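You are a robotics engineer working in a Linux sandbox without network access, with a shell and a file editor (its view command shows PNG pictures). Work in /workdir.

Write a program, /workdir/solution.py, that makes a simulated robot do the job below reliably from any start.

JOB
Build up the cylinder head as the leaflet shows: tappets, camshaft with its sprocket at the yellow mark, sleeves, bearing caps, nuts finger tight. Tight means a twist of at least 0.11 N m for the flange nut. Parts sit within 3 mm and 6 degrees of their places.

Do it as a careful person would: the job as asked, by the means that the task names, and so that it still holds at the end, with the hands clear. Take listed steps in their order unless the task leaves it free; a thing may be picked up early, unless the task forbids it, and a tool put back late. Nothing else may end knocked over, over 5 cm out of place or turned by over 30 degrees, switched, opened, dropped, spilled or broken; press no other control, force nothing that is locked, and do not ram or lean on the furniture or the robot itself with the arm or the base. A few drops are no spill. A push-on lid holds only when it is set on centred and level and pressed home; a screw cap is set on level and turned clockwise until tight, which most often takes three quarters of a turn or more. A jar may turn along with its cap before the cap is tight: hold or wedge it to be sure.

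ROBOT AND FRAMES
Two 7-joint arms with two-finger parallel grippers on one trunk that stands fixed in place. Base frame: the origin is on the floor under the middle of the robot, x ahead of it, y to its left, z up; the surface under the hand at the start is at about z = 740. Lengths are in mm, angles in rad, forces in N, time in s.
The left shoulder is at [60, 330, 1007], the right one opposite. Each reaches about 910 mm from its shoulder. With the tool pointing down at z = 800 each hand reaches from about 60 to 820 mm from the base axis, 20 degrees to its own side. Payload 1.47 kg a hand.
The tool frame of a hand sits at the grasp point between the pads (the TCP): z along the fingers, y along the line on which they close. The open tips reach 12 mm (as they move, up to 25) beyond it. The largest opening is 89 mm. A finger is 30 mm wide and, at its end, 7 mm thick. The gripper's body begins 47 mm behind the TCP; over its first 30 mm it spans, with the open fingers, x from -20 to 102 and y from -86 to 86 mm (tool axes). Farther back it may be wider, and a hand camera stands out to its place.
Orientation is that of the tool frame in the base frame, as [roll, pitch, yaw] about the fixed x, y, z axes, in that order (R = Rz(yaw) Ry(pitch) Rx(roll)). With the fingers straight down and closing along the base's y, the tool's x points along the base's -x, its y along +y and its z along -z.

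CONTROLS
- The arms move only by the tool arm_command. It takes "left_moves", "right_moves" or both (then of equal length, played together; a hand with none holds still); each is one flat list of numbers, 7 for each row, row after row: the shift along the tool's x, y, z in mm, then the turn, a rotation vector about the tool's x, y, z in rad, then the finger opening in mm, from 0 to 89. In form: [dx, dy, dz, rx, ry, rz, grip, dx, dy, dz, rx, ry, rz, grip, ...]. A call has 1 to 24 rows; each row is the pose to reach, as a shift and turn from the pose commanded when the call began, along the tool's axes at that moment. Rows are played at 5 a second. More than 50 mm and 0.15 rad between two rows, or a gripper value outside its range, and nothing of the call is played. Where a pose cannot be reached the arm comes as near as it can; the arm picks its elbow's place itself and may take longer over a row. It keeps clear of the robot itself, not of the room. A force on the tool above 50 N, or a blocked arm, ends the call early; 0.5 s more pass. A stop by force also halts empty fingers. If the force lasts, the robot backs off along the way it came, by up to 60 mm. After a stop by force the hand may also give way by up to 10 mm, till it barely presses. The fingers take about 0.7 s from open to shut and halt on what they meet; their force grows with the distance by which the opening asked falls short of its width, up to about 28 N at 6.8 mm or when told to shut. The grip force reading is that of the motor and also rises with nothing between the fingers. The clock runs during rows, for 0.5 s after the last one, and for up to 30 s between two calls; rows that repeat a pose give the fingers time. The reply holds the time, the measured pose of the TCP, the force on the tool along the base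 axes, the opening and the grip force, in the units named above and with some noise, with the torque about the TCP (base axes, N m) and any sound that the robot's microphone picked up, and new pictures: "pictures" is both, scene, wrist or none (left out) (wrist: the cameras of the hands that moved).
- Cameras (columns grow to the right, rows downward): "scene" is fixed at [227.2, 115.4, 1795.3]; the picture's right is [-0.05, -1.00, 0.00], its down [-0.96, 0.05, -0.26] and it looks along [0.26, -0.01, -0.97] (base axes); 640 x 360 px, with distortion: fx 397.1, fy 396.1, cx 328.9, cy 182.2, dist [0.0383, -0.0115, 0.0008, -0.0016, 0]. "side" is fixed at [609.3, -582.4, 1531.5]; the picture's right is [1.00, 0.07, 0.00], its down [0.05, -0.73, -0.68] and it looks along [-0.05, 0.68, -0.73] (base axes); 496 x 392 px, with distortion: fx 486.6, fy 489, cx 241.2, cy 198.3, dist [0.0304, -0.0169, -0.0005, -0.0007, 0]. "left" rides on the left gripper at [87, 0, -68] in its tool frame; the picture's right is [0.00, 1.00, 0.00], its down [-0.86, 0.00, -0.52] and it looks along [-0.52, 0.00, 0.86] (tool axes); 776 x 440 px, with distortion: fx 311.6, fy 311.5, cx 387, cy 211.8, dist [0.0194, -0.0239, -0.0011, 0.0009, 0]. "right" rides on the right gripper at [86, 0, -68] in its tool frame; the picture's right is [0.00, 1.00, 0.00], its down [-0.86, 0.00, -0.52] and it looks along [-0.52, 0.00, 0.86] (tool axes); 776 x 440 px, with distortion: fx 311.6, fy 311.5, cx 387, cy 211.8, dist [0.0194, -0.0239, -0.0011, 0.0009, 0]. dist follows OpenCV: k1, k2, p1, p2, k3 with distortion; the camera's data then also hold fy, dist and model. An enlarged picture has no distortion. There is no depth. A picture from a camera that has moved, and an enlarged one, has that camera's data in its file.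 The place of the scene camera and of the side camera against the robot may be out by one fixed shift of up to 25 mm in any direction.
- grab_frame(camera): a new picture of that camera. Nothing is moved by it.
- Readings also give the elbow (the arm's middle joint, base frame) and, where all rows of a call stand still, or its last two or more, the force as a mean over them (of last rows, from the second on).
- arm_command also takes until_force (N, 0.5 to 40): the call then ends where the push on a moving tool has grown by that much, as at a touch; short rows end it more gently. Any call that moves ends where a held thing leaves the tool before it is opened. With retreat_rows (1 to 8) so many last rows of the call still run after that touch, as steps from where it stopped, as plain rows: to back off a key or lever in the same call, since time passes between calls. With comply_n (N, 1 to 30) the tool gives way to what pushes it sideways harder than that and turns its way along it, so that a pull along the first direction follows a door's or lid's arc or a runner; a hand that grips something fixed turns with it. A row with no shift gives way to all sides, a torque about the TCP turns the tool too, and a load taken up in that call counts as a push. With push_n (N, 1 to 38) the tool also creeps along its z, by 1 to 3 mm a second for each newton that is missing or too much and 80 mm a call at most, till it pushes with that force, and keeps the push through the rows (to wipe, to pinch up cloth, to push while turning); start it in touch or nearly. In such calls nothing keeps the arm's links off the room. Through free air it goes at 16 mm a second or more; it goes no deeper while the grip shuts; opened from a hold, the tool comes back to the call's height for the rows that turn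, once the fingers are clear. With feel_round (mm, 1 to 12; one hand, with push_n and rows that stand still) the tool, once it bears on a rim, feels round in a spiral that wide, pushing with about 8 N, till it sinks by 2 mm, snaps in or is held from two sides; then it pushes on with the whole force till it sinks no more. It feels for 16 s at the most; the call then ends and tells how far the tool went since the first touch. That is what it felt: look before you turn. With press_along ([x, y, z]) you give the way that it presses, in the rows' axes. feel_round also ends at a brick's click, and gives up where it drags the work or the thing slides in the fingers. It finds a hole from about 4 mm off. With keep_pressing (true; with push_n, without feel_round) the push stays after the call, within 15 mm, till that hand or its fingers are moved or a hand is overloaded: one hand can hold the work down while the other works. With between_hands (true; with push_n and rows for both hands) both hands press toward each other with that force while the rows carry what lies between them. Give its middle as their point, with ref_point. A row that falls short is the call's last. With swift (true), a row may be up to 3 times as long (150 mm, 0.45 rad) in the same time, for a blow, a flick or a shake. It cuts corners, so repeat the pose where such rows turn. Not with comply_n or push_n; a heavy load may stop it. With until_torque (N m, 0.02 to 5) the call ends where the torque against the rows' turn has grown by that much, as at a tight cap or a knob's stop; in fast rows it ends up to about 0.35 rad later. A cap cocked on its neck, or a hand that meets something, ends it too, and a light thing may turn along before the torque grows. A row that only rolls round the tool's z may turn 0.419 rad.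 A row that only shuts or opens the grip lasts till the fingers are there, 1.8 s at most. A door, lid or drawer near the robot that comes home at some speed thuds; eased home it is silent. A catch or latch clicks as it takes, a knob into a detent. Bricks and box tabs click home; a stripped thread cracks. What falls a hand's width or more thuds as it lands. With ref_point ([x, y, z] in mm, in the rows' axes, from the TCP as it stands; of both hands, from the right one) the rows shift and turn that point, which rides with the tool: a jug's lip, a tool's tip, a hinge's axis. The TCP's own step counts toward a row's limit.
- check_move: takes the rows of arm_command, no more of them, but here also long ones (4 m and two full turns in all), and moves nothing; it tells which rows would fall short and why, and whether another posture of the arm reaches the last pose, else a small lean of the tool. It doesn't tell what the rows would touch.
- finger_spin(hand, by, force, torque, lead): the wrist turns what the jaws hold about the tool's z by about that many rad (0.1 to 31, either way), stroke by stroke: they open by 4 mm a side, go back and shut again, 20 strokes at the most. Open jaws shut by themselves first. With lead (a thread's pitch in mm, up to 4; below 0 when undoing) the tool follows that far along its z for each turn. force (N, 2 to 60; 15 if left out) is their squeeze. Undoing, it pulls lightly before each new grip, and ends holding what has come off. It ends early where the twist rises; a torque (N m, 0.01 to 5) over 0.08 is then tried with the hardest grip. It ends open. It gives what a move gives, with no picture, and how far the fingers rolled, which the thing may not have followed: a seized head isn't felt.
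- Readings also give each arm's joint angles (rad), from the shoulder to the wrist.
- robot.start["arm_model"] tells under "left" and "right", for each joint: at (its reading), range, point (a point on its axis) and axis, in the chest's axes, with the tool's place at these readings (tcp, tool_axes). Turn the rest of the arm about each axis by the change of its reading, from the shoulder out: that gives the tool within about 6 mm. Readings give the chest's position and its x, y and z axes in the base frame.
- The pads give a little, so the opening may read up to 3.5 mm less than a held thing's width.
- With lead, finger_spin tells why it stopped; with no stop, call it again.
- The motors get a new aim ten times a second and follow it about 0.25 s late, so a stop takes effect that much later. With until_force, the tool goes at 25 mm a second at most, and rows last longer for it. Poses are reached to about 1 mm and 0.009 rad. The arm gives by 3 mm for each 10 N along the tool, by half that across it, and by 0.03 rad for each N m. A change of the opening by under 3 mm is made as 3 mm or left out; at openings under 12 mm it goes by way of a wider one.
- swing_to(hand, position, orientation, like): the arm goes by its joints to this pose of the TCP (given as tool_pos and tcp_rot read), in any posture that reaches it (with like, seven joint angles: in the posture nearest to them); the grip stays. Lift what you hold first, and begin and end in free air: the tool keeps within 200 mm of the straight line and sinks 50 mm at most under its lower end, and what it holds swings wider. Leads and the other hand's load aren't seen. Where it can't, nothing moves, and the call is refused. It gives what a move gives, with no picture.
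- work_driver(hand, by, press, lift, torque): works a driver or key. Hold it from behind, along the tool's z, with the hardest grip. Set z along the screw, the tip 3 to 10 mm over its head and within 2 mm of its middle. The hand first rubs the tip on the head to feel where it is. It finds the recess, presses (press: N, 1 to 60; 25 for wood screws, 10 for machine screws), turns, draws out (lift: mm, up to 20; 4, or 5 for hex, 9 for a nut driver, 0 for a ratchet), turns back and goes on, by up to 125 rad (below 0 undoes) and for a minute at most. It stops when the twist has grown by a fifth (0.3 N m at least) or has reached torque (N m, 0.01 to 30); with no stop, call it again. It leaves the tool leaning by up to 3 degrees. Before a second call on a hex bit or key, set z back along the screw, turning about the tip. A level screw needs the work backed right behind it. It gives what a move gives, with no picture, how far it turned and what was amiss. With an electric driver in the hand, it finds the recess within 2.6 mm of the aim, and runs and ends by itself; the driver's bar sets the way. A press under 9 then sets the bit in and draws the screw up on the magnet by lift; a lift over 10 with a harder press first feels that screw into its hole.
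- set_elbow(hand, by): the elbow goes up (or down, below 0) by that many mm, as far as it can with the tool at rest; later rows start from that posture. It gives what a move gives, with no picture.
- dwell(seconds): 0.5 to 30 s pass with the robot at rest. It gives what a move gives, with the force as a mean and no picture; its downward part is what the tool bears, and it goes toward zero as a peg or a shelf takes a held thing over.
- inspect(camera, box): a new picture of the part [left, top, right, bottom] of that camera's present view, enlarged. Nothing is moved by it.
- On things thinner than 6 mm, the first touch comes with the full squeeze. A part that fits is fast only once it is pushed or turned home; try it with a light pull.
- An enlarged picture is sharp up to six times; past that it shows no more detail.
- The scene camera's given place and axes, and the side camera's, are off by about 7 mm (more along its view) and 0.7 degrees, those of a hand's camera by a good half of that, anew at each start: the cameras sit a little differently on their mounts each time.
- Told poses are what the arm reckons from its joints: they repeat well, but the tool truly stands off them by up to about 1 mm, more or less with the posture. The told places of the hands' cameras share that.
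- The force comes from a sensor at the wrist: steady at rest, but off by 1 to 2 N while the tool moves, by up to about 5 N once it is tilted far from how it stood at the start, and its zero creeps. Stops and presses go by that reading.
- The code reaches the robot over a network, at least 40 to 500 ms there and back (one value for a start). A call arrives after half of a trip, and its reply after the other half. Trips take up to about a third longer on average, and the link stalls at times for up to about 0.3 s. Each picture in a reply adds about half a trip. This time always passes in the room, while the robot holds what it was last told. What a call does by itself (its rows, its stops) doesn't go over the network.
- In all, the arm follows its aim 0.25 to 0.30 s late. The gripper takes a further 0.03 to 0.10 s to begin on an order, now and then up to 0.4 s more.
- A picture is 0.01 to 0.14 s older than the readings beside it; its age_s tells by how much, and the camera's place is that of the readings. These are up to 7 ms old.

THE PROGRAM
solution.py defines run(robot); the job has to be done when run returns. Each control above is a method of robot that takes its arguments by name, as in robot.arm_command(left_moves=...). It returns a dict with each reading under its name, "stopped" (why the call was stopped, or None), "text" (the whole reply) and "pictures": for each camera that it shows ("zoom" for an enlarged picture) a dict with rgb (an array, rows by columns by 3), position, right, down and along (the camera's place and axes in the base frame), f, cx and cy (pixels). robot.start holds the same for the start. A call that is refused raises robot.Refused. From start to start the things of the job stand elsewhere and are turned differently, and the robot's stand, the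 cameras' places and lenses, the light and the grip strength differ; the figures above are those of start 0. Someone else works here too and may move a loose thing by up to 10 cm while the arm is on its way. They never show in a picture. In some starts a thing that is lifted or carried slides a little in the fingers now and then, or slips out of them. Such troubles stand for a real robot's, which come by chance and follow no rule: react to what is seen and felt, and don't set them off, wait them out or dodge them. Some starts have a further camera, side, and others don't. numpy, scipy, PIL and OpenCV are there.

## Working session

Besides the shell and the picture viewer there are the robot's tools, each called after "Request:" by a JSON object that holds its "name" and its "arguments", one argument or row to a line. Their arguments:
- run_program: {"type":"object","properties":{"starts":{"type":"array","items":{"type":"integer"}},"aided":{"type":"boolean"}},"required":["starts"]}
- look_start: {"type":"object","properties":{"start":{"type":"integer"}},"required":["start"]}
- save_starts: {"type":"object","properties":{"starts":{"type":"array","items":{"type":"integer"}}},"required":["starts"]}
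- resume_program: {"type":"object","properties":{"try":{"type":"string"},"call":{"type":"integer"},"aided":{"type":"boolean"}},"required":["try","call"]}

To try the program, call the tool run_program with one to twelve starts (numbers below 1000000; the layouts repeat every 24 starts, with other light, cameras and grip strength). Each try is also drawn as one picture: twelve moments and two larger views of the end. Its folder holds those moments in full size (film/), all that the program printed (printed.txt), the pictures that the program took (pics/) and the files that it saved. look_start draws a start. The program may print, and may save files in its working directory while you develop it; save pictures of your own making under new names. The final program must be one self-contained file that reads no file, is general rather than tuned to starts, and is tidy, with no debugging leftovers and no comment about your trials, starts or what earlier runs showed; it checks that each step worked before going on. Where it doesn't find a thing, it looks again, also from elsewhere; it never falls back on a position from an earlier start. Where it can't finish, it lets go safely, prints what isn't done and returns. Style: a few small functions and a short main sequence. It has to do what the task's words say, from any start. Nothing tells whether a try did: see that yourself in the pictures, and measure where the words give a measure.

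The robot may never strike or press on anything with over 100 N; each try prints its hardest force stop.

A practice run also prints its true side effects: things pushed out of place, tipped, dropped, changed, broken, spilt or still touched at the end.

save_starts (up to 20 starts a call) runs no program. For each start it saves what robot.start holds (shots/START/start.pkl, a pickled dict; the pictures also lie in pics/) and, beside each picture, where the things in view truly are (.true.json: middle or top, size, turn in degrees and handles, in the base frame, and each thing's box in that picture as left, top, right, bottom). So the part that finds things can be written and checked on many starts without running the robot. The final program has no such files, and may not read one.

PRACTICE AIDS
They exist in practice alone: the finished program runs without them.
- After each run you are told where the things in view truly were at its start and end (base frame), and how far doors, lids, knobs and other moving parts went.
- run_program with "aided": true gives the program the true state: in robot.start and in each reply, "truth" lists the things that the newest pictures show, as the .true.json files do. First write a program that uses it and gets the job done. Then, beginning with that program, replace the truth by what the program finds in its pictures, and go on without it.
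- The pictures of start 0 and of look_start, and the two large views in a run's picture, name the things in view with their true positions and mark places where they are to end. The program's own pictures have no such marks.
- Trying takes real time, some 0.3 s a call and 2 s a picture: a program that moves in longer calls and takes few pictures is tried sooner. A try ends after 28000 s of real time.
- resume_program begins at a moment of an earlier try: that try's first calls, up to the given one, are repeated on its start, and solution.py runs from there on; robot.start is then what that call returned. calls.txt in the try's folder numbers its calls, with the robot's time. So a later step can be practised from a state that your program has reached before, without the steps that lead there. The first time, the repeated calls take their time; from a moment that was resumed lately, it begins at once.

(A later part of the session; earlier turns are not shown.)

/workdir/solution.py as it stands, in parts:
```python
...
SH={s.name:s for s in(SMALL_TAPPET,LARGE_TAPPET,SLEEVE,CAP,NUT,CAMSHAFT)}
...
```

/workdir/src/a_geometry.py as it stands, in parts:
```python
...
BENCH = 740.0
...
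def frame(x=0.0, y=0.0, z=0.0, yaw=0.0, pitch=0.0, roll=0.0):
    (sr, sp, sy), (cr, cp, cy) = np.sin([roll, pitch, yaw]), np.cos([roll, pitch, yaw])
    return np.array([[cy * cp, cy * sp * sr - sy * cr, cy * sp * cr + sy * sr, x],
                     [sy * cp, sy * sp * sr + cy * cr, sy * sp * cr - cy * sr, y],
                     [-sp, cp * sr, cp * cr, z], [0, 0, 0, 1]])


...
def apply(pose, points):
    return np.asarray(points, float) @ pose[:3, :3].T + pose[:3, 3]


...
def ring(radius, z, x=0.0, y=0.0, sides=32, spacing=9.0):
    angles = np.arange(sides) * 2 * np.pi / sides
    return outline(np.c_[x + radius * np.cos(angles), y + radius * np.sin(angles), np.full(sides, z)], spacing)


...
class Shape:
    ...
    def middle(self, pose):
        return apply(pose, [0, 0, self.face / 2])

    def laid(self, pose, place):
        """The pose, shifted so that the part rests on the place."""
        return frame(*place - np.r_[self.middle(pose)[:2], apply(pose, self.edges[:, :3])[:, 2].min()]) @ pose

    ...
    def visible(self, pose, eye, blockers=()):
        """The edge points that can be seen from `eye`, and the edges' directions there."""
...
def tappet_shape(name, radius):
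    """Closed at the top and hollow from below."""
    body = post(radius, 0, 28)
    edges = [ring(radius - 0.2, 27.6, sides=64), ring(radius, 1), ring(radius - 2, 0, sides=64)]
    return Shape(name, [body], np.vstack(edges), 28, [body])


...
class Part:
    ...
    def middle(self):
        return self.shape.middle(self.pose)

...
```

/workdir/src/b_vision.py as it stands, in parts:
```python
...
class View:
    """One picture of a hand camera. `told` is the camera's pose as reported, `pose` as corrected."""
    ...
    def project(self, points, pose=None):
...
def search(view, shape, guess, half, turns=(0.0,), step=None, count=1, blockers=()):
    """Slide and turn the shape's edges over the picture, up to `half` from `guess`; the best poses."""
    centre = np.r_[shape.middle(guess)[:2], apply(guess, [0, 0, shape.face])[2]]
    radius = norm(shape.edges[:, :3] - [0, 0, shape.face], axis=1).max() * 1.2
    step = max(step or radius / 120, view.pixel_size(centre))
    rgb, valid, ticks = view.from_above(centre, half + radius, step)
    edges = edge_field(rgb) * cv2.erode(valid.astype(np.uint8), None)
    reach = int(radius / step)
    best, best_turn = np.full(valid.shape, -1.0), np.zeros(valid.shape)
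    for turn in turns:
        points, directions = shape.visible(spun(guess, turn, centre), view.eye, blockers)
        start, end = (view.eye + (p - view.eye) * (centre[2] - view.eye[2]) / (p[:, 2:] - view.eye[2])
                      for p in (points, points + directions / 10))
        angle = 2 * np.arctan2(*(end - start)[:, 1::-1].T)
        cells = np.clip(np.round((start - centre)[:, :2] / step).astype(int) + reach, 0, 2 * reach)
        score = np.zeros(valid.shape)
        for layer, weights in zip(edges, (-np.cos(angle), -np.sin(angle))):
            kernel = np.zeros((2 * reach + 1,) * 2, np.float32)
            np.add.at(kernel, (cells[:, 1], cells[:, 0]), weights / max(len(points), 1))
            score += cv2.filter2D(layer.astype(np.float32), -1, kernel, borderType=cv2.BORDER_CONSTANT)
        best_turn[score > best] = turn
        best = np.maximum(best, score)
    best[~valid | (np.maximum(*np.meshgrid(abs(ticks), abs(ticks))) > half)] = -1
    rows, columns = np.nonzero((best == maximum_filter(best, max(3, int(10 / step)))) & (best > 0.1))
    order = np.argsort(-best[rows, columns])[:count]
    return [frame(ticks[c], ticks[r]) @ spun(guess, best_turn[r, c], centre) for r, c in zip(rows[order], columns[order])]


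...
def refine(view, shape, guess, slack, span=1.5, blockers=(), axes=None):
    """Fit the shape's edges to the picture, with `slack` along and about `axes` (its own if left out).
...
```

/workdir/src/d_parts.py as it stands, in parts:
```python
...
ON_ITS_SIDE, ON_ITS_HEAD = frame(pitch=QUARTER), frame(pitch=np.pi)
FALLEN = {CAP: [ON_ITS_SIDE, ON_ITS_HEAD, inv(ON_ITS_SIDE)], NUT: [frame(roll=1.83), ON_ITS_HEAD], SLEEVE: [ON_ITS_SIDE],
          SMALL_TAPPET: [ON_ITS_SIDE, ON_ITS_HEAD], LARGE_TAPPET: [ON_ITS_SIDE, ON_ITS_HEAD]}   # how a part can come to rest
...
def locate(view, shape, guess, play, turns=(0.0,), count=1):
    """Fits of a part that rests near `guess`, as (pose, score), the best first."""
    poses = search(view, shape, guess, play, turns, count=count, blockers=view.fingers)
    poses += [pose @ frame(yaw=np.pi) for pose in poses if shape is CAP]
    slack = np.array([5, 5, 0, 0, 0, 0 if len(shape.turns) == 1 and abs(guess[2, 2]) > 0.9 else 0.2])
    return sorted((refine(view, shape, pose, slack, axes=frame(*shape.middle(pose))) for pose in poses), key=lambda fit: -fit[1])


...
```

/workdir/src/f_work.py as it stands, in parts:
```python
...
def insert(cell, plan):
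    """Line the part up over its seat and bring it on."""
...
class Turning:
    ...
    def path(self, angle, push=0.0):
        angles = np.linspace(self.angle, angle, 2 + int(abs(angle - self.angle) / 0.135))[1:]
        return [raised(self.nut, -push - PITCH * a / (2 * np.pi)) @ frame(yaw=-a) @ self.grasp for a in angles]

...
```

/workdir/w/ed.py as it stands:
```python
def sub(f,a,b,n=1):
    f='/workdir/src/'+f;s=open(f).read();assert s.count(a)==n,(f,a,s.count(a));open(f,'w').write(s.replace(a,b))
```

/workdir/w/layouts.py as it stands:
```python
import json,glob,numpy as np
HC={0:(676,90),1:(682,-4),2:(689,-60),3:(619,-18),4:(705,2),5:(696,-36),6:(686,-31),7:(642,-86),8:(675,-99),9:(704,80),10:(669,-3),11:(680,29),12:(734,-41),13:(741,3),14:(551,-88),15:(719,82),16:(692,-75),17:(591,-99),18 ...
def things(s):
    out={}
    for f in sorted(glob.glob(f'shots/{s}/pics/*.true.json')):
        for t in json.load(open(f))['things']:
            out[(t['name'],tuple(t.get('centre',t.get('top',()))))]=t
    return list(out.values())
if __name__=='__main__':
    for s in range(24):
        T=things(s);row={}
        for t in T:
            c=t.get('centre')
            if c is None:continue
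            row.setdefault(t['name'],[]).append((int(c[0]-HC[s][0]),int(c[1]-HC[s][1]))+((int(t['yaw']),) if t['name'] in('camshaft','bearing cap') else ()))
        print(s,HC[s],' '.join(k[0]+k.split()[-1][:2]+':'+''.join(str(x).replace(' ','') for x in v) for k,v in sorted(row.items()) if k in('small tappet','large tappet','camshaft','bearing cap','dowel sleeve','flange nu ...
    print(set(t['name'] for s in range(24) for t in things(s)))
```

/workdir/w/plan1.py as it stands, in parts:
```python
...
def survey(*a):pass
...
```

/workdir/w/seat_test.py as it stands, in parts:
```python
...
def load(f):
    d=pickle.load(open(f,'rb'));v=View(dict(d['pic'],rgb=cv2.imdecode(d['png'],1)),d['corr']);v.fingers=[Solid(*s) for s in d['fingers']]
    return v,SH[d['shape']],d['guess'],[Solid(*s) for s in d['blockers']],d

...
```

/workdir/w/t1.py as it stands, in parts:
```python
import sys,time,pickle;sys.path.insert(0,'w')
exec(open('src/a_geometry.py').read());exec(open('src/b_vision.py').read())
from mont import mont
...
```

```bash
cd /workdir && cat src/e_plan.py src/g_main.py
```

```text
# ---------------------------------------------------------------- choosing how to hold a part

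LEANS = np.radians([-22, -12, 0, 8, 15, 20, 25, 30, 35, 41])
FINELY = np.radians(np.arange(0, 360, 5))
STROKE = np.pi / 3   # a nut is turned on by one flat at a time


@dataclass
class Grasp:
    pose: np.ndarray   # of the tool, in the part's frame
    width: float
    cost: float


@dataclass
class Handling:
    """How a kind of part is held, and how it goes onto its seat."""
    grasps: list
    pick_turns: list     # turns about the upright that leave the part the same
    seat_turns: list     # the same for its seat
    entry: float         # height above the seat at which it first meets the head
    drops: list          # heights above the seat at which it may be let go
    presses: list        # ways to set the finger tips on its top


def pinch(width, height, along, lean, yaw=0.0, cost=0.0):
    """The grasp that has the point `along` the edge of the finger tips at `height` on the part's axis."""
    return Grasp(frame(z=height) @ attitude(yaw, lean) @ frame(-along, 0, -tip_length(width)), width, cost + 12 * abs(lean - 0.15))


def pinches(width, height, along, yaws=(0.0,), cost=0.0, rise=0.0):
    """Such grasps at every lean; the more the tool leans, the more `along` and `rise` count."""
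    return [pinch(width, height + rise * abs(np.sin(lean)), along * np.clip(lean / 0.3, -1, 1), lean, yaw, cost)
            for yaw in yaws for lean in LEANS]


def tappet_grasps(width):
    return pinches(width, 17, -3) + pinches(width, 18, 8, cost=3) + pinches(width, 17, -9, cost=3) + pinches(width, 21, 8, cost=12)


def lobe_grasps():
    """Across the lobe that is nearest to the camshaft's balance point, leaning round the shaft."""
    grasps, lobe = [], lobe_outline(0, np.radians(26))[:, :3]
    for yaw, lean in itertools.product((0, np.pi), LEANS):
        tool = frame(18, roll=lean) @ attitude(yaw)
        across = lobe @ tool[:3, 1]
        width = np.ptp(across)
        grasps.append(Grasp(tool @ frame(0, across.min() + width / 2, 14 - tip_length(width)), width, 12 * abs(lean - 0.15)))
    return grasps


def presses(height, width=0, alongs=(-13,)):
    """With the lowest corner of the shut fingers, or with their edges on both sides of a stud."""
    return [pinch(width, height, along, lean, cost=80 * lean) for lean in LEANS[LEANS >= 0] for along in alongs]


HANDLING = {
    SMALL_TAPPET: Handling(tappet_grasps(28), ALL_ROUND, FINELY, 20, [2, 5, 8, 10], presses(28)),
    LARGE_TAPPET: Handling(tappet_grasps(33), ALL_ROUND, FINELY, 20, [2, 5, 8, 10], presses(28)),
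    CAMSHAFT: Handling(lobe_grasps(), [0], [0], 16, [0], []),
    SLEEVE: Handling(pinches(12, 7, -8), ALL_ROUND, ALL_ROUND, 35, [8, 12, 16, 20], presses(16, 9, (-7, 0, 7))),
    CAP: Handling(pinches(19.7, 13, 0, (QUARTER, -QUARTER)) + pinches(71.7, 8, -4, (0, np.pi), 15),
                  [0], [0], 30, [0, 2, 4, 6], presses(20)),
    NUT: Handling(pinches(13, 5, -10, rise=4), np.arange(6) * STROKE, ALL_ROUND, 8, [0], []),
}


@lru_cache
def gripper_points(shut, wide):
    """Points on the fingers, as they sweep between two openings, and on the rest of the gripper."""
    fingers = [solid.skin(4.5) for solid in finger_solids(shut)[::4] + finger_solids(wide)]
    return np.vstack(fingers), np.vstack([solid.skin(10.0) for solid in body_solids(wide)])


def crowding_near(cell, pose, without):
    """A function that gives the cost of a tool pose near `pose`: infinite where the gripper would touch.

    What lies farther out than the part is not mapped (the leaflet slopes up behind), so reaching over it costs too."""
    x, y, _ = apply(inv(cell.head), pose[:3, 3])
    beyond = distance_to([block(-900, 900, 0, 500, -500, 0).moved(cell.head @ frame(y=max(90, y + 25), roll=1.0)),
                          block(max(300, x + 40), 900, 0, 500, 0, 200).moved(cell.head)])
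    solids = cell.solids(without) + [block(-2000, 2000, -2000, 2000, 0, BENCH)]
    close, near = (distance_to([s for s in solids if distance_to([s])(pose[None, :3, 3])[0] < reach or s is solids[-1]])
                   for reach in (75, 150))

    def crowding(tool, shut, wide):
        fingers, body = (apply(tool, points) for points in gripper_points(shut, wide))
        room = close(fingers).min() - 1
        room = min(room, near(body).min() - 4) if room > 0 else room
        return np.inf if room < 0 else 15 * np.exp(-room / 2) + max(0, -beyond(body).min())

    return crowding


def strain(hand, tool):
    """A cost for working at this pose and coming down to it from above; infinite out of reach."""
    comfort = min(hand.comfort(tool), hand.comfort(raised(tool, CLEAR - tool[2, 3])))
    twist = abs(heading(tool) - hand.bearing(tool))
    return np.inf if comfort < 0 else 20 * np.exp(-comfort / 15) + twist ** 2


def cheapest(options, extra):
    """Of (cost, choice) pairs, the one that is cheapest with the slowly computed `extra(choice)` added."""
    best = np.inf, None
    for cost, choice in sorted(options, key=lambda option: option[0]):
        if cost < best[0]:
            more, result = extra(choice)
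            if cost + more < best[0]:
                best = cost + more, result
    return best


@dataclass
class Plan:
    hand: Hand
    part: Part
    grasp: Grasp
    start: np.ndarray   # the part's pose, turned so that the grasp fits it
    goal: np.ndarray    # the same where it is to go
    drop: float
    held: np.ndarray = None   # the part's pose in the tool's frame, once it is taken

    @property
    def on_bench(self):
        return self.goal[2, 3] < BENCH + 40


def plan_move(cell, part, goal, handling):
    """The easiest way to carry the part to the pose `goal` in one grasp, as (cost, plan)."""
    sweep = np.linspace(0, -STROKE, 4) if part.shape is NUT and goal[2, 3] > BENCH + 40 else [0]
    here, there = crowding_near(cell, part.pose, part), crowding_near(cell, goal, part)

    def picking(hand, grasp):
        starts = [spun(part.pose, turn) for turn in handling.pick_turns]
        return cheapest([(strain(hand, start @ grasp.pose), start) for start in starts],
                        lambda start: (here(start @ grasp.pose, grasp.width + 1, grasp.width + 11), start))

    def letting_go(grasp, seat):
        return cheapest([(drop / 2, drop) for drop in handling.drops], lambda drop: (max(
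            there(raised(spun(seat, turn), drop) @ grasp.pose, grasp.width + 1, grasp.width + 7) for turn in sweep), (seat, drop)))

    def placing(hand, grasp):
        seats = [spun(goal, turn) for turn in handling.seat_turns]
        return cheapest([(max(strain(hand, spun(seat, turn) @ grasp.pose) for turn in sweep), seat) for seat in seats],
                        lambda seat: letting_go(grasp, seat))

    def carrying(choice):
        first, start = picking(*choice)
        second, end = placing(*choice) if start is not None else (np.inf, None)
        return first + second, end and Plan(choice[0], part, choice[1], start, *end)

    return cheapest([(grasp.cost, (hand, grasp)) for hand in cell.hands for grasp in handling.grasps], carrying)


def free_places(cell, part):
    """Two places that other parts have left, with room around them and well away from the edge of the bench."""
    room = distance_to(cell.solids(part))
    places = [place for place in cell.free_places if room(place[None] + [0, 0, 10])[0] > 40]
    handy = apply(cell.head, [0, -190, 0])
    return sorted(places, key=lambda place: norm((place - handy) * [2, 0.5, 0]) - min(100, room(place[None] + [0, 0, 10])[0]))[:2]


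def plan_stopover(cell, part, goal):
    """The easiest first leg by way of a free place on the bench, where the part can be taken anew, as (cost, plan)."""
    handling = HANDLING[part.shape]
    turns = (0, -1, 1) if part.shape is CAP else (0,)
    stops = [frame(*place, heading(goal) + turn) for place in free_places(cell, part) for turn in turns]
    return cheapest([(plan_move(cell, Part(part.shape, stop), goal, handling)[0], stop) for stop in stops],
                    lambda stop: plan_move(cell, part, stop, replace(handling, drops=[0])))


def grasps_across(part, level):
    """Grasps that close along the y of the frame `level`, with the finger tips just over the ground."""
    width, body = np.ptp(apply(inv(level) @ part.pose, part.shape.edges[:, :3])[:, 1]), part.shape.solids[0]
    contact = apply(part.pose @ body.pose, np.linspace(-1, 1, 15)[:, None] * [0, 0, body.half[2]])
    for lean, yaw, x in itertools.product(np.radians([-33, -15, 0, 20, 40, 57]), (0, np.pi), range(-15, 16, 3)):
        tool = level @ frame(x) @ pinch(width, 2, -15 * np.sign(lean), lean, yaw).pose
        along, _, depth = apply(inv(tool), contact).T
        covered = np.mean((abs(along) < 14) & (depth < tip_length(width) - 1))
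        if covered > 0.45:
            yield Grasp(inv(part.pose) @ tool, width, 15 * (1 - covered))


def plan_righting(cell, part):
    """Give a fallen part a quarter turn towards upright; where there is no room for that, carry it to a free place first."""
    lying = abs(part.pose[2, 2]) < 0.9
    x, y, _ = np.cross(part.pose[:3, 2], [0, 0, 1]) if lying else part.pose[:3, 1]
    level = frame(*part.middle[:2], apply(part.pose, part.shape.edges[:, :3])[:, 2].min(), np.arctan2(-x, y))
    handling = Handling(list(grasps_across(part, level)), [0] if lying or part.shape is CAP else ALL_ROUND, [], 0, [0, 4, 8, 12, 16], [])
    for turn, seat_turns in (QUARTER, ALL_ROUND), (0, [-QUARTER, QUARTER]):
        goals = [part.shape.laid(frame(pitch=turn) @ inv(level) @ part.pose, place) for place in free_places(cell, part)]
        _, plan = cheapest([(0, goal) for goal in goals], lambda goal: plan_move(cell, part, goal, replace(handling, seat_turns=seat_turns)))
        if plan:
            return plan


def plan_clearing(cell, goal):
    """Move away a part that would be hard to get at under the camshaft's sprocket."""
    overhang = distance_to(CAMSHAFT.placed(goal))
    for part in cell.loose:
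        if part.shape is not CAMSHAFT and overhang(np.array([[*part.middle[:2], goal[2, 3]]]))[0] < 60:
            return plan_stopover(cell, part, frame(*part.pose[:3, 3]) @ frame(-150))[1]


def choose(cell, seat):
    """The next move that brings a part to this seat or nearer to it."""
    goal, parts = cell.head @ seat.pose, candidates(cell, seat.shape)
    fallen = [part for part in parts if not part.upright]
    plan = plan_righting(cell, fallen[0]) if fallen else plan_clearing(cell, goal) if seat.shape is CAMSHAFT else None
    if not plan:
        parts = [part for part in parts if part.upright]
        cost, plan = cheapest([(apart(part.pose, goal) / 50, part) for part in parts],
                              lambda part: plan_move(cell, part, goal, HANDLING[seat.shape]))
        if cost > 60 and seat.shape is not CAMSHAFT:
            plan = cheapest([(cost, None)] + [(15, part) for part in parts],
                            lambda part: plan_stopover(cell, part, goal) if part else (0, plan))[1]
    if not plan:
        raise Trouble(f"no {seat.shape.name} was found where it can be taken")
    return plan


def plan_press(cell, seat):
    """The easiest way to set the finger tips on the seated part: a hand, and a grasp in the head's frame."""
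    crowding = crowding_near(cell, cell.head @ seat.pose, None)
    grasps = [Grasp(seat.pose @ frame(yaw=turn) @ press.pose, press.width, press.cost)
              for press in HANDLING[seat.shape].presses for turn in ALL_ROUND]
    options = [(grasp.cost + strain(hand, cell.head @ grasp.pose), (hand, grasp)) for hand in cell.hands for grasp in grasps]
    choice = cheapest(options, lambda c: (crowding(cell.head @ c[1].pose, c[1].width * 1.4, c[1].width * 2), c))[1]
    if not choice:
        raise Trouble(f"the {seat.shape.name} cannot be pressed home")
    return choice

# ---------------------------------------------------------------- the job

def get_ready(cell):
    for hand in cell.hands:
        hand.swing_to_rest()
    cell.head = find_head(cell.hands[1])
    for hand in cell.hands[::-1]:
        calibrate(cell.clear_for(hand), cell.head)
    cell.head = cell.hands[0].head
    for lookout in LOOKOUTS[:4]:
        survey(cell, *lookout)


def withdraw(hand):
    """Put down what is still held, right below, and take the hand away."""
    if hand.gap > hand.grip + 3:
        hand.feel(raised(hand.aim, BENCH + 20 - hand.aim[2, 3]), 4.0)
        hand.set_grip(hand.gap + 7)
    hand.park()


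def run(robot):
    cell = Cell(robot)
    try:
        get_ready(cell)
        for seat in SEATS:
            mount(cell, seat)
    except (Trouble, robot.Refused) as trouble:
        print(f"Stopped: {trouble}. Not done:", ", ".join(seat.shape.name for seat in SEATS[len(cell.mounted):]))
    for hand in cell.hands:
        try:
            withdraw(hand)
        except (Trouble, robot.Refused) as trouble:
            print(f"The {hand.side} hand is not clear: {trouble}")
```

```bash
cd /workdir && cat src/f_work.py src/zdebug.txt; cat dbuild.py; cat w/t_fall.py
```

```text
# ---------------------------------------------------------------- picking and placing

PINCHED = np.array([2, 1, 0.1, 0.005, 0.03, 0.01])    # how far a part can be from where the fingers took it, in tool axes
SLID = np.array([6, 1, 6, 0.005, 0.15, 0.01])         # the same once it has slid between the pads
ON_BENCH = np.array([2, 2, 1, 0.001, 0.001, 0.004])   # how far the head can be from where an arm reckons it
SEATED = np.array([0.25, 0.25, 5, 0.01, 0.01, 0.02])


def look_at(hand, shape, pose):
    size = norm(np.ptp(shape.edges[:, :3], axis=0))
    return hand.look(shape.middle(pose), min(250, 40 + 1.5 * size))


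def holds(plan):
    return plan.hand.grip < plan.grasp.width and -4 < plan.hand.gap - plan.grasp.width < 1.5


def see_loose(cell, plan):
    """The part's exact pose, seen from just above it."""
    hand, part, known = plan.hand, plan.part, list(cell.loose)
    take_stock(hand, cell, part.pose[:3, 3], 120)
    if cell.loose != known:
        raise Trouble("a part has been moved")
    cell.loose.remove(part)
    for pose, score in locate(look_at(hand, part.shape, plan.start), part.shape, plan.start, 8)[:1]:
        if score > 0.38 and norm(to_twist(inv(plan.start) @ pose)[3:]) < 0.3:
            return pose
    raise Trouble(f"the {part.shape.name} is no longer where it was")


def pick(cell, plan):
    """Take the part and lift it."""
    hand, grasp, name = plan.hand, plan.grasp, plan.part.shape.name
    hand.grip = grasp.width + 11
    hand.travel(raised(plan.start @ grasp.pose, 40))
    plan.start = see_loose(cell, plan)
    hand.settle(raised(plan.start @ grasp.pose, 25))
    if hand.feel(plan.start @ grasp.pose):
        raise Trouble(f"the fingers met something above the {name}")
    hand.set_grip(grasp.width - 13)
    if not holds(plan):
        raise Trouble(f"the fingers missed the {name}")
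    plan.held = inv(hand.pose) @ plan.start
    cell.free_places.append(np.r_[plan.part.middle[:2], BENCH])
    hand.move(raised(hand.aim, 20), step=7.0)


def see_held(plan):
    """Measure how the part sits in the fingers now."""
    hand, shape = plan.hand, plan.part.shape
    view = look_at(hand, shape, hand.pose @ plan.held)
    guess, pads = hand.pose @ plan.held, hand.pose @ frame(z=20)
    still, still_score = refine(view, shape, guess, PINCHED, 1.5, axes=pads)
    slid, slid_score = refine(view, shape, refine(view, shape, guess, SLID, 4.0, axes=pads)[0], SLID, 1.0, axes=pads)
    pose, score = (slid, slid_score) if slid_score > still_score + 0.1 and apart(slid, still) > 1.5 else (still, still_score)
    if score < 0.38 or not holds(plan):
        raise Trouble(f"the {shape.name} is not in the fingers as it was taken")
    plan.held = inv(hand.pose) @ pose


def see_head(cell, hand, view, blockers):
    """The head's pose in this picture, which takes out the arm's and the camera's own errors."""
    pose, score = refine(view, HEAD, hand.head, ON_BENCH, 2.0, cell.built(hand.head) + blockers)
    return pose if score > 0.4 else hand.head


def lower(plan, home):
    """Lower the part onto its seat until it may be let go; tells whether it went that far."""
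    hand, release = plan.hand, home[2, 3] + plan.drop
    if hand.feel(raised(home, plan.drop)) and hand.pose[2, 3] > release + 1.5 and holds(plan):
        hand.feel_round()
    DEBUG("home", (hand.pose - home)[:3, 3], "tool axes", to_twist(inv(home) @ hand.pose)[:3])
    if hand.pose[2, 3] < release - 1.5:
        hand.move(raised(hand.aim, release - hand.aim[2, 3]), step=5.0)
    return hand.pose[2, 3] < release + 1.5


def insert(cell, plan):
    """Line the part up over its seat and bring it on."""
    hand, shape = plan.hand, plan.part.shape
    seat, entry = inv(cell.head) @ plan.goal, HANDLING[shape].entry
    hand.travel(raised(hand.head @ seat, entry + 10) @ inv(plan.held), 30.0)
    for _ in range(3):
        see_held(plan)
        head = see_head(cell, hand, hand.look(apply(plan.goal, [0, 0, entry]), 220), shape.placed(hand.pose @ plan.held))
        home = head @ seat @ inv(plan.held)
        hand.settle(raised(home, entry + 3))
        if start_thread(hand, home, plan.held) if shape is NUT else lower(plan, home):
            return
        hand.move(raised(hand.aim, home[2, 3] + entry + 10 - hand.aim[2, 3]), raised(home, entry + 10), step=7.0)
    raise Trouble(f"the {shape.name} does not go onto its seat")


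def let_go(plan):
    plan.hand.set_grip(plan.grasp.width + 7)
    plan.hand.move(raised(plan.hand.aim, 45), step=10.0)


def set_down(cell, plan):
    """Put the part down at its goal on the bench if it is still held, open the fingers and see how things lie."""
    hand, place = plan.hand, plan.goal
    try:
        if plan.held is not None and holds(plan):
            hand.travel(raised(place, 25) @ inv(plan.held), 30.0)
            hand.feel(raised(place, -8) @ inv(plan.held), 3.0, 1.5)
    except Trouble:
        if holds(plan):
            raise
    let_go(plan)
    survey(cell, *apply(inv(cell.head), hand.pose[:3, 3])[:2] - 40)


def see_seated(cell, hand, seat):
    """How far the part is seen to stand above its seat; infinite if it is not there."""
    view = hand.look(apply(hand.head @ seat.pose, [0, 0, seat.shape.face]), 250 if seat.shape is CAMSHAFT else 150)
    head = see_head(cell, hand, view, seat.shape.placed(hand.head @ seat.pose))
    blockers = HEAD.placed(head) + cell.built(head)
    fits = [refine(view, seat.shape, raised(head @ seat.pose, by), SEATED, 1.5, blockers) for by in (0, 4, 8, 14)]
    pose, score = max(fits, key=lambda fit: fit[1])
    return (pose - head @ seat.pose)[2, 3] if score > 0.4 else np.inf


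def press_home(cell, seat):
    """Press on the part with the finger tips. Gives how far it is then felt or seen to stand above its seat."""
    hand, grasp = plan_press(cell, seat)
    cell.clear_for(hand).grip = 2 * grasp.width
    hand.travel(raised(hand.head @ grasp.pose, 35))
    view = hand.look(apply(hand.head @ seat.pose, [0, 0, 0]), 220)
    tool = see_head(cell, hand, view, seat.shape.placed(hand.head @ seat.pose)) @ grasp.pose
    hand.settle(raised(tool, 25))
    hand.feel(raised(tool, 9))
    hand.set_grip(grasp.width)
    hand.feel(raised(tool, -1))
    for force in 22, 28, 33, 38:
        hand.bear_down(force, tool[2, 3] - 3)
        felt = (hand.pose - tool)[2, 3]
        if felt < 0.8 or hand.gap > grasp.width + 1.7:
            break
    DEBUG("PRESSED", felt.round(1), hand.side, np.degrees(angles_of(tool)).round())
    hand.play(line(hand.aim, hand.pose, 6.0))
    hand.set_grip(2 * grasp.width)
    hand.move(raised(hand.aim, 40), step=10.0)
    return max(felt, see_seated(cell, hand, seat))


# ---------------------------------------------------------------- turning a nut

PITCH = 1.25
TIGHT = 0.12   # N m beyond what the free thread takes


class Turning:
    """A hand on a nut that is on its stud. Angles count clockwise from where a stroke begins."""

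    def __init__(self, hand, held, angle=0.0):
        nut = hand.aim @ held
        self.hand, self.angle, self.nut = hand, angle, frame(*nut[:3, 3], heading(nut) + angle)
        self.grasp = inv(self.nut @ frame(yaw=-angle)) @ hand.aim

    def path(self, angle, push=0.0):
        angles = np.linspace(self.angle, angle, 2 + int(abs(angle - self.angle) / 0.135))[1:]
        return [raised(self.nut, -push - PITCH * a / (2 * np.pi)) @ frame(yaw=-a) @ self.grasp for a in angles]

    def turn(self, by, push=0.0, **options):
        """Turn on, at most to the end of the stroke; tells whether that was stopped."""
        if self.angle > STROKE - 0.03:
            self.grip_anew()
        stopped = self.hand.play(self.path(min(STROKE, self.angle + by), push), **options)
        self.angle = -heading(inv(self.nut) @ self.hand.aim @ inv(self.grasp))
        DEBUG("turn", "a %.1f" % np.degrees(self.angle), (self.hand.pose @ inv(self.grasp))[:3, 3], self.nut[:3, 3], "tw %.2f" % self.twist(), self.hand.reading("wrist_force"), self.hand.gap, self.hand.reading("finger_force"), stopped)
        return stopped

    def grip_anew(self):
        """Open, go back by one flat and shut again; the side load tells where the stud really is."""
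        self.nut = frame(*0.1 * self.hand.reading("wrist_force")[:2], -PITCH / 6) @ self.nut
        back = self.path(0.0)
        stopped = self.hand.play([self.hand.aim] + back + back[-1:] * 2, [22.0] * (len(back) + 2) + [0.0])
        self.angle = 0.0
        if stopped or not 10 < self.hand.gap < 15.5:
            raise Trouble("the fingers lost the nut")

    def twist(self):
        """The torque on the tool about the stud."""
        lever = (self.hand.pose - self.nut)[:3, 3] / 1000
        return self.hand.reading("torque")[2] + np.cross(lever, self.hand.reading("wrist_force"))[2]


def start_thread(hand, home, held):
    """Set the nut on its stud and turn it by one flat; tells whether it then holds against a light pull."""
    if not hand.feel(raised(home, 4), 4.0, 1.5):
        return False
    Turning(hand, held).turn(STROKE, push=3.0)
    resting = raised(hand.aim, 3)
    hand.play([resting] * 2)
    load = hand.reading("wrist_force")[2]
    hand.play([raised(resting, 4)] * 3)
    load -= hand.reading("wrist_force")[2]
    DEBUG("pull", load, (hand.pose - resting)[:3, 3])
    if load > 2:
        hand.play([resting] * 2)
    return load > 2


def screw_down(hand, held):
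    """Run the started nut down and tighten it; tells whether the twist was reached."""
    turning, free = Turning(hand, held, STROKE), []
    for stroke in range(55):
        snug = turning.turn(STROKE, until_torque=0.15)
        free.append((turning.twist(), hand.gap))
        twist, gap = np.median(free, axis=0)
        if snug or turning.twist() > twist + 0.08:
            twists = []
            for _ in range(5):
                turning.turn(np.radians(4))
                twists.append(turning.twist() - twist)
            DEBUG("TIGHT?", stroke, np.array(twists), "free", twist, gap, hand.gap)
            if np.mean(twists[2:]) > TIGHT or hand.gap > gap + 0.9:
                return np.mean(twists[2:]) > 0.09
    return False


# ---------------------------------------------------------------- one part from the bench to its seat

def fetch(cell, seat):
    """Bring a part onto the seat, still held; after a step that failed, look about and begin again."""
    for _ in range(14):
        plan = choose(cell, seat)
        cell.clear_for(plan.hand).park()
        try:
            pick(cell, plan)
            if not plan.on_bench:
                insert(cell, plan)
                return plan
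        except Trouble:
            plan.goal = plan.start
        set_down(cell, plan)
    raise Trouble(f"no {seat.shape.name} could be brought onto its seat")


def mount(cell, seat):
    plan = fetch(cell, seat)
    tight = seat.shape is not NUT or screw_down(plan.hand, plan.held)
    let_go(plan)
    height = np.inf if seat.shape is SLEEVE else see_seated(cell, plan.hand, seat)
    for _ in range(2):
        if abs(height) > 1.8 and HANDLING[seat.shape].presses:
            height = press_home(cell, seat)
    if abs(height) > 3 or not tight:
        raise Trouble(f"the {seat.shape.name} is not {'home' if tight else 'tight'}")
    cell.mounted.append(seat)

# ======== debug hooks ========
import pickle,time,sys,base64,traceback,os
np.set_printoptions(precision=2,suppress=True,linewidth=190)
LOG=open('log.txt','w');T0=time.time();CALLS=[0];NPIC=[0];ROBOT=[None]
def log(*a):print(f'[{CALLS[0]}]',*a,file=LOG,flush=True)
DEBUG=log
def tw(p):return to_twist(p)*[1,1,1,57.3,57.3,57.3]
class Counting:
    def __init__(s,r):s.r=r;s.start=r.start;s.Refused=r.Refused
    def __getattr__(s,n):
        f=getattr(s.r,n)
        def g(**k):
            r=f(**k);CALLS[0]+=1;s.last=r;return r
        return g
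_vi=View.__init__
def vi(self,picture,correction,fingers=()):
    _vi(self,picture,correction);self.fingers=list(fingers);self.picture=picture;self.correction=correction
View.__init__=vi
_refine=refine
SHOW={'see_held','see_head','see_seated','see_loose'}
def overlay(view,shape,pose,blockers,name):
    im=view.picture['rgb'][:,:,::-1].copy()
    for u in view.project(shape.visible(pose,view.eye,view.fingers+list(blockers))[0]):
        if abs(u).max()<2000:cv2.circle(im,(int(u[0]*16),int(u[1]*16)),14,(0,255,0),-1,cv2.LINE_AA,4)
    cv2.putText(im,name,(5,15),0,.5,(0,0,255),1);cv2.imwrite(name+'.jpg',im)
def refine(view,shape,guess,slack,span=1.5,blockers=(),axes=None):
    pose,score=_refine(view,shape,guess,slack,span,blockers,axes)
    f=sys._getframe(1);names=[f.f_code.co_name,f.f_back.f_code.co_name]
    who=next((n for n in names if n in SHOW),None)
    if who:
        a=guess if axes is None else axes
        log('  fit',who,shape.name,'d',tw(inv(a)@pose@inv(guess)@a),'score %.2f'%score)
        name='v%04d_%s'%(CALLS[0],who)
        if who=='see_held' or score>getattr(view,'best',-1):
            view.best=score;overlay(view,shape,pose,blockers,name)
            pickle.dump(dict(pic={k:v for k,v in view.picture.items() if k!='rgb'},corr=view.correction,fingers=[(s.pose,s.half,s.radius) for s in view.fingers],
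              blockers=[(s.pose,s.half,s.radius) for s in blockers],shape=shape.name,guess=getattr(view,'guess0',guess),pose=pose,axes=axes,png=cv2.imencode('.png',view.picture['rgb'])[1]),open(name+'.pkl','wb'))
        view.guess0=getattr(view,'guess0',guess)
    return pose,score
_play=Hand.play
def play(self,poses,grips=None,**o):
    r=_play(self,poses,grips,**o);who=sys._getframe(1).f_code.co_name
    if r or who not in('move','turn','grip_anew','set_grip'):log('  play',who,self.side[0],len(poses),'err',(self.pose-poses[-1])[:3,3],'z %.1f'%self.pose[2,3],'F',self.reading('wrist_force'),'T',self.reading('torque'),'gap',self.gap,(self.reply['stopped'] or '')[:75], 'SOUND '+self.reply['text'][self.reply['text'].find('sound'):][:80].replace('\n',' ') if 'sound' in self.reply['text'] else '')
    return r
Hand.play=play
def wrap(name,before=None,after=None):
    f=globals()[name]
    def g(*a,**k):
        if before:before(*a,**k)
        try:r=f(*a,**k)
        except Trouble as e:
            if not getattr(e,'told',0):log('TROUBLE in',name,e);print('TROUBLE',CALLS[0],name,e);e.told=1
            raise
        if after:after(r,*a,**k)
        return r
    globals()[name]=g
def ang(p):return np.degrees(angles_of(p)).round()
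wrap('pick',lambda c,p:log('PICK',p.part.shape.name,p.hand.side,'at',p.start[:2,3],ang(p.start@p.grasp.pose),'->',(inv(c.head)@p.goal)[:2,3].round(),ang(p.goal@p.grasp.pose),'drop',p.drop,'comfort %.0f %.0f'%(p.hand.comfort(p.start@p.grasp.pose),p.hand.comfort(p.goal@p.grasp.pose)),'t %.0f'%(time.time()-T0)))
wrap('insert',None,lambda r,c,p,*a:log('INSERTED joints',p.hand.reading('joint angles')))
wrap('press_home')
def truth(name):return [(t.get('centre'),t.get('tilt')) for t in getattr(ROBOT[0],'last',{}).get('truth',[]) if t['name'].endswith(name)]
wrap('set_down',lambda c,p:log('SETDOWN',p.goal[:3,3],'hand',p.hand.pose[:3,3],p.hand.gap,truth(p.part.shape.name)),lambda r,c,p:log('AFTER',truth(p.part.shape.name)))
wrap('choose')
wrap('see_seated',None,lambda r,*a:log('SEATED',np.round(r,2)))
wrap('calibrate',None,lambda r,h,g:log('CAL',h.side,h.head[:3,3],np.degrees(heading(h.head)).round(2),tw(h.correction)))
wrap('fit_head',None,lambda r,h,g,p:log('  fit_head',h.side,r[1][:3,3],np.degrees(heading(r[1])).round(2),round(r[2],2)))
wrap('take_stock',None,lambda r,h,c,*a:log('STOCK',[(p.shape.name[:3]+('' if p.upright else '~%.0f'%p.pose[2,2]),*p.middle[:2].astype(int).tolist()) for p in c.loose]))
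SH={s.name:s for s in(SMALL_TAPPET,LARGE_TAPPET,SLEEVE,CAP,NUT,CAMSHAFT)}
def checkpoint(cell):
    st=dict(call=CALLS[0],free=cell.free_places,head=cell.head,loose=[(p.shape.name,p.pose) for p in cell.loose],mounted=[(p.shape.name,p.pose) for p in cell.mounted],rest=[(s.pose,s.half,s.radius) for s in cell.rest],
      hands=[dict(head=h.head,correction=h.correction,mount=h.mount,grip=h.grip,lens={k:v for k,v in h.lens.picture.items() if k!='rgb'}) for h in cell.hands])
    pickle.dump(st,open('cp%02d.pkl'%len(cell.mounted),'wb'));log('CHECKPOINT',len(cell.mounted),'call',CALLS[0],'t %.0f'%(time.time()-T0))
wrap('get_ready',None,lambda r,c:checkpoint(c))
def after_mount(r,c,s):
    checkpoint(c)
    if len(c.mounted)>=STOP:raise SystemExit
wrap('mount',None,after_mount)
_run=run
def restore(robot):
    st=pickle.loads(base64.b64decode(RESUME));CALLS[0]=st['call']
    robot.start=dict(robot.start);robot.start['pictures']={s:dict(h['lens'],rgb=np.zeros((440,776,3),np.uint8)) for s,h in zip(('left','right'),st['hands'])}
    robot.start.setdefault('chest position',[0,0,1006.9])
    if 'left_tool_pos' not in robot.start or 'right_tool_pos' not in robot.start:
        r=robot.dwell(seconds=.5);robot.start.update({k:v for k,v in r.items() if k!='pictures'})
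    cell=Cell(robot);cell.head=st['head'];cell.free_places=st.get('free',[]);cell.loose=[Part(SH[n],p) for n,p in st['loose']];cell.mounted=[Part(SH[n],p) for n,p in st['mounted']];cell.rest=[Solid(*s) for s in st['rest']]
    for h,d in zip(cell.hands,st['hands']):h.head,h.correction,h.mount,h.grip=d['head'],d['correction'],d['mount'],d['grip']
    return cell

_move=Hand.move;RNG=np.random.default_rng()
def dropping_move(self,*goals,step=45.0):
    f=sys._getframe(2)
    if f.f_code.co_name=='insert' and sys._getframe(1).f_code.co_name=='travel':
        n=len(f.f_locals['cell'].mounted)
        if n in DROPS:
            DROPS.remove(n);path=[pose for start,goal in zip((self.aim,*goals),goals) for pose in line(start,goal,step)][:24]
            k=int(RNG.integers(2,len(path)-2));log('TESTDROP row',k,'of',len(path),path[k][:3,3]);print('TESTDROP',n,k,len(path))
            self.play(path[:k+2],[self.grip]*(k-1)+[self.gap+8]*3);self.set_grip(0);raise Trouble('test drop')
    return _move(self,*goals,step=step)
if DROPS:Hand.move=dropping_move
def run(robot):
    robot=ROBOT[0]=Counting(robot)
    try:
        if RESUME:
            cell=restore(robot)
            if 'experiment' in globals():return experiment(cell)
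            for seat in SEATS[len(cell.mounted):]:mount(cell,seat)
        else:_run(robot)
    except SystemExit:pass
    except Trouble:log(traceback.format_exc())
    print('real %.0f s'%(time.time()-T0))
#!/usr/bin/env python3
# dbuild.py [stop=N] [resume=run/cpNN.pkl] [extra=file]
import sys,glob,base64,pickle,py_compile
o=dict(a.split('=') for a in sys.argv[1:])
s=''.join(open(f).read() for f in sorted(glob.glob('/workdir/src/[a-z]_*.py')))
r=''
if 'resume' in o:b=open(o['resume'],'rb').read();r=base64.b64encode(b).decode();print('resume at call',pickle.loads(b)['call'])
s+=f"\nDROPS=[{o.get('drops','')}]\nSTOP={o.get('stop',99)}\nRESUME={r!r}\n"+open('/workdir/src/zdebug.txt').read()
if 'extra' in o:s+=open(o['extra']).read()
open('/workdir/solution.py','w').write(s);py_compile.compile('/workdir/solution.py',doraise=True)
import sys;exec(open('w/plan1.py').read().split("if __name__")[0].replace('def survey(*a):pass',''))
DEBUG=print
P=pickle.load(open('runs/026_start0/pics.pkl','rb'));SH={s.name:s for s in FALLEN}
class H:
    def look(s,*a):return s.v
for p in P[1::2]:
    h=H();h.v=View(p['pic'],p['corr']);c=make(0);sh=SH[p['shape']];c.free_places=[np.array([450,50,BENCH]),np.array([467,-10,BENCH])];c.loose=[q for q in c.loose if q.shape is not sh and norm(q.middle[:2]-[450,20])>50]
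    c.lost=lambda:[sh];n=len(c.loose);t=time.time()
    print('==',sh.name,sh.middle(p['pose']),p['pose'][:3,2]);identify(h,c,sh.middle(p['pose']),60 if sh is CAP else 30)
    print([(q.shape.name,q.middle,q.pose[:3,2]) for q in c.loose[n:]],'t%.1f'%(time.time()-t))
    for q in c.loose[n:]:
        if not q.upright:
            pl=plan_righting(c,q);print('  plan',pl and (pl.hand.side,np.degrees(angles_of(pl.start@pl.grasp.pose)),np.degrees(angles_of(pl.goal@pl.grasp.pose)),pl.drop,pl.goal[:3,2]),'t%.1f'%(time.time()-t))
```

```bash
cd /workdir && cat w/ed.py && python3 - <<'E'
import sys;sys.path.insert(0,'w')
from ed import sub
sub('b_vision.py',"apply(guess, [0, 0, shape.face])[2]]","apply(guess, [[0, 0, 0], [0, 0, shape.face]])[:, 2].max()]")
E
cat w/plan1.py; time python3 w/t_fall.py
```

```text
def sub(f,a,b,n=1):
    f='/workdir/src/'+f;s=open(f).read();assert s.count(a)==n,(f,a,s.count(a));open(f,'w').write(s.replace(a,b))
import sys,time,pickle,glob;sys.path.insert(0,'w')
for f in sorted(glob.glob('src/[a-z]_*.py')):exec(open(f).read())
import layouts
np.set_printoptions(precision=1,suppress=True,linewidth=170)
NAME={'small tappet':SMALL_TAPPET,'large tappet':LARGE_TAPPET,'dowel sleeve':SLEEVE,'bearing cap':CAP,'flange nut':NUT,'camshaft':CAMSHAFT}
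class R:pass
def make(s):
    r=R();r.start=pickle.load(open(f'shots/{s}/start.pkl','rb'));c=Cell(r)
    for t in layouts.things(s):
        if t['name'] in NAME:
            p=frame(*t['centre'][:2],BENCH,np.radians(t['yaw']))
            if t['name']=='camshaft':p=p@frame(-15.5,0,34);c.rest=[x.moved(p) for x in CAMSHAFT_REST];yaw=t['yaw']
            if t['name']=='flange nut':p=p@frame(yaw=np.pi/6)
            c.loose.append(Part(NAME[t['name']],p))
    c.head=frame(*layouts.HC[s],BENCH,np.radians(-90+(yaw+90)*.6));return c if s!=22 else (setattr(c,'head',frame(766.7,-19.2,BENCH,np.radians(-93.9))) or c)
def survey(*a):pass
if __name__=='__main__':
  for s in map(int,sys.argv[1:]):
    c=make(s);row=[];t=time.time()
    for seat in SEATS:
        for leg in range(4):
            try:pl=choose(c,seat)
            except Trouble as e:
                row.append(seat.shape.name[:3]+':NONE('+str(e)[-8:]+')');ps=[p for p in c.loose if p.shape is seat.shape]
                if ps:c.loose.remove(ps[0])
                break
            cost=plan_move(c,pl.part,pl.goal if pl.on_bench else c.head@seat.pose,HANDLING[pl.part.shape])[0]
            a,b=[np.degrees(angles_of(x@pl.grasp.pose)) for x in(pl.start,pl.goal)];c.loose.remove(pl.part)
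            if seat.shape is not CAMSHAFT:c.free_places.append(pl.start[:3,3])
            row.append(f"{'*'*int(pl.on_bench)}{pl.part.shape.name[:2]}:{pl.hand.side[0]}{max(abs(a[:2])):.0f}d{pl.drop}c{cost:.0f}")
            if not pl.on_bench:
                if seat.shape is SLEEVE:
                    g=plan_press(c,seat)[1];row[-1]+='P'+('NONE' if g is None else '%.0f'%np.degrees(angles_of(g.pose)[1]))
                break
            c.loose.append(Part(pl.part.shape,pl.goal))
        c.mounted.append(seat)
    print(s,' '.join(row),'t%.0f'%(time.time()-t),flush=True)
== large tappet [ 419.8 -167.6  756.3] [1.  0.2 0. ]
    ident sleeve [ 407. -159.  748.] [0. 0. 1.] 0.42 97
    ident large tappet [ 420. -167.  756.] [1.  0.2 0. ] 0.99 87
[('large tappet', array([ 420.2, -167.3,  756.3]), array([1. , 0.2, 0. ]))] t1.6
  plan ('right', array([-0. , 33. , 10.1]), array([  0., -57., -30.]), 12, array([-0., -0.,  1.])) t3.2
== large tappet [ 420.  -170.   753.6] [ 0.  0. -1.]
    ident small tappet [ 422. -167.  754.] [0. 0. 1.] 0.60 106
    ident large tappet [ 420. -170.  754.] [0. 0. 1.] 0.69 104
[('large tappet', array([ 420.4, -169.6,  754. ]), array([0., 0., 1.]))] t1.5
== small tappet [399.8 287.6 753.9] [ 1.  -0.2  0. ]
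    ident small tappet [401. 289. 754.] [ 1.  -0.2  0. ] 0.75 109
[('small tappet', array([400.6, 289.4, 753.9]), array([ 1. , -0.2,  0. ]))] t1.5
  plan ('left', array([ -0. ,  33. , -10.1]), array([  0., -57.,  40.]), 4, array([-0.,  0.,  1.])) t2.3
== sleeve [538.9 294.  745.9] [0.9 0.5 0. ]
    ident sleeve [548. 314. 748.] [0. 0. 1.] 0.91 96
    ident sleeve [538. 293. 746.] [0.9 0.5 0. ] 0.87 108
    ident sleeve [544. 286. 746.] [-0.5  0.9  0. ] 0.54 114
[('sleeve', array([538.4, 292.8, 745.9]), array([0.9, 0.5, 0. ])), ('sleeve', array([548.4, 314. , 748. ]), array([0., 0., 1.]))] t1.1
  plan ('left', array([-0. , -0. , 28.2]), array([ -0.,  -0., -90.]), 4, array([ 0., -1.,  0.])) t1.3
== bearing cap [608.3 339.8 749.9] [-0.2  1.   0. ]
    ident bearing cap [609. 336. 750.] [-0.2  1.   0. ] 0.60 252
    ident bearing cap [609. 336. 750.] [-0.2  1.   0. ] 0.59 253
    ident bearing cap [584. 332. 750.] [-0.2  1.   0. ] 0.45 252
    ident bearing cap [584. 332. 750.] [-0.2  1.   0. ] 0.42 254
    ident bearing cap [609. 343. 750.] [-0.  0. -1.] 0.43 215
    ident bearing cap [605. 336. 750.] [-0.  0. -1.] 0.42 204
    ident bearing cap [606. 336. 750.] [-0.  0. -1.] 0.42 204
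    ident bearing cap [609. 336. 750.] [-0.2  1.   0. ] 0.60 252
    ident bearing cap [609. 336. 750.] [-0.2  1.   0. ] 0.59 253
    ident bearing cap [584. 332. 750.] [-0.2  1.   0. ] 0.45 252
    ident bearing cap [584. 332. 750.] [-0.2  1.   0. ] 0.42 254
[('bearing cap', array([608.5, 336. , 749.9]), array([-0.2,  1. ,  0. ]))] t3.8
  plan ('left', array([ -0. , -57. , -80.8]), array([  -0.,   33., -100.]), 12, array([ 0., -0.,  1.])) t5.6
real	0m14.727s
user	0m17.078s
sys	0m0.264s
```

```bash
cd /workdir && cat > w/t_fall2.py <<'E'
import sys;exec(open('w/plan1.py').read().split("if __name__")[0].replace('def survey(*a):pass',''))
P=pickle.load(open('runs/026_start0/pics.pkl','rb'));SH={s.name:s for s in FALLEN}
p=P[3];v=View(p['pic'],p['corr']);sh=SH[p['shape']]
ims=[]
for rest in (np.eye(4),ON_ITS_HEAD):
    g=sh.laid(rest,np.r_[sh.middle(p['pose'])[:2],BENCH]);print(g[:3,3])
    fits=locate(v,sh,g,23,(0.,),2);print([(sh.middle(a).round(1),round(b,2)) for a,b in fits])
    im=p['pic']['rgb'][:,:,::-1].copy()
    for u in v.project(sh.visible(fits[0][0],v.eye)[0]):cv2.circle(im,(int(u[0]*16),int(u[1]*16)),14,(0,255,0),-1,cv2.LINE_AA,4)
    ims.append(im)
cv2.imwrite('w/a.png',np.hstack(ims))
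E
python3 w/t_fall2.py
```

```text
[ 420. -170.  740.]
[(array([ 420.4, -169.6,  754. ]), 0.69)]
[ 420.  -170.   767.6]
[(array([ 419.1, -171.5,  753.6]), 0.38)]
```

View /workdir/w/a.png

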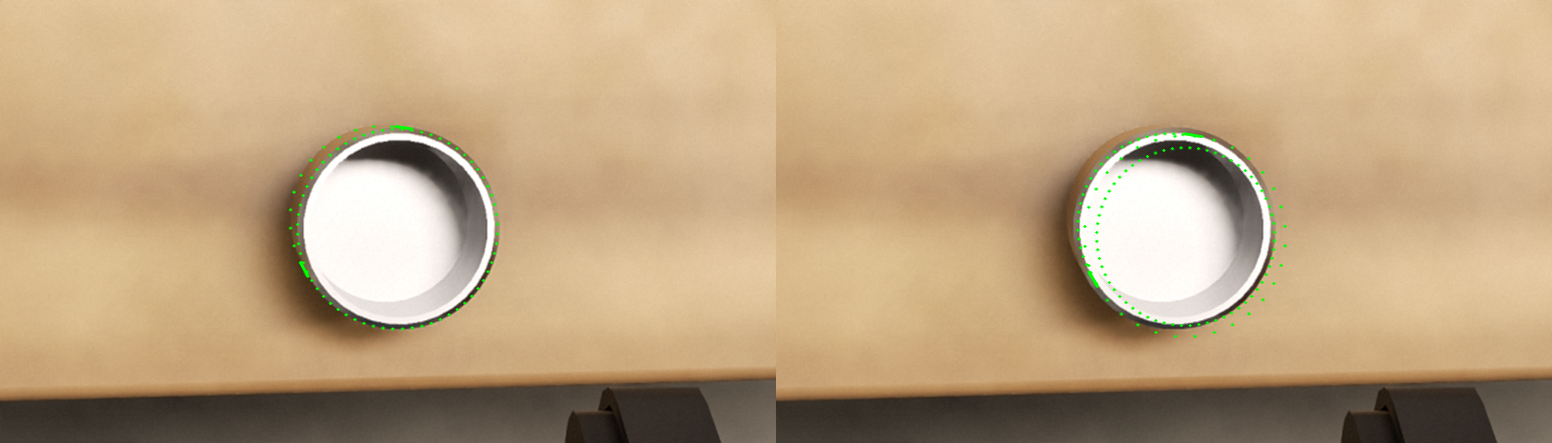

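```bash
cd /workdir && python3 - <<'E'
import sys;sys.path.insert(0,'w')
from ed import sub
sub('a_geometry.py',"edges = [ring(radius - 0.2, 27.6, sides=64), ring(radius, 1), ring(radius - 2, 0, sides=64)]","edges = [ring(radius - 0.2, 27.6, sides=64), ring(radius, 1), ring(radius - 0.9, 0), ring(radius - 2, 0, sides=64)]")
E
cat >> w/t_fall2.py <<'E'
g=sh.laid(ON_ITS_HEAD,np.r_[420.4,-169.6,BENCH]);a,b=refine(v,sh,g,np.array([5,5,0,0,0,0]),axes=frame(*sh.middle(g)));print(sh.middle(a),b)
im=p['pic']['rgb'][:,:,::-1].copy();im=cv2.resize(im,None,fx=3,fy=3)
for u in v.project(sh.visible(a,v.eye)[0]):cv2.circle(im,(int((u[0]*3+1)*16),int((u[1]*3+1)*16)),24,(0,255,0),-1,cv2.LINE_AA,4)
cv2.imwrite('w/a.png',im[330:1050,800:1560])
E
python3 w/t_fall2.py
```

```text
[ 420. -170.  740.]
[(array([ 420.6, -169.7,  754. ]), 0.71)]
[ 420.  -170.   767.6]
[(array([ 420.4, -169.8,  753.6]), 0.89)]
[ 420.4 -169.8  753.6] 0.8947368421052632
```

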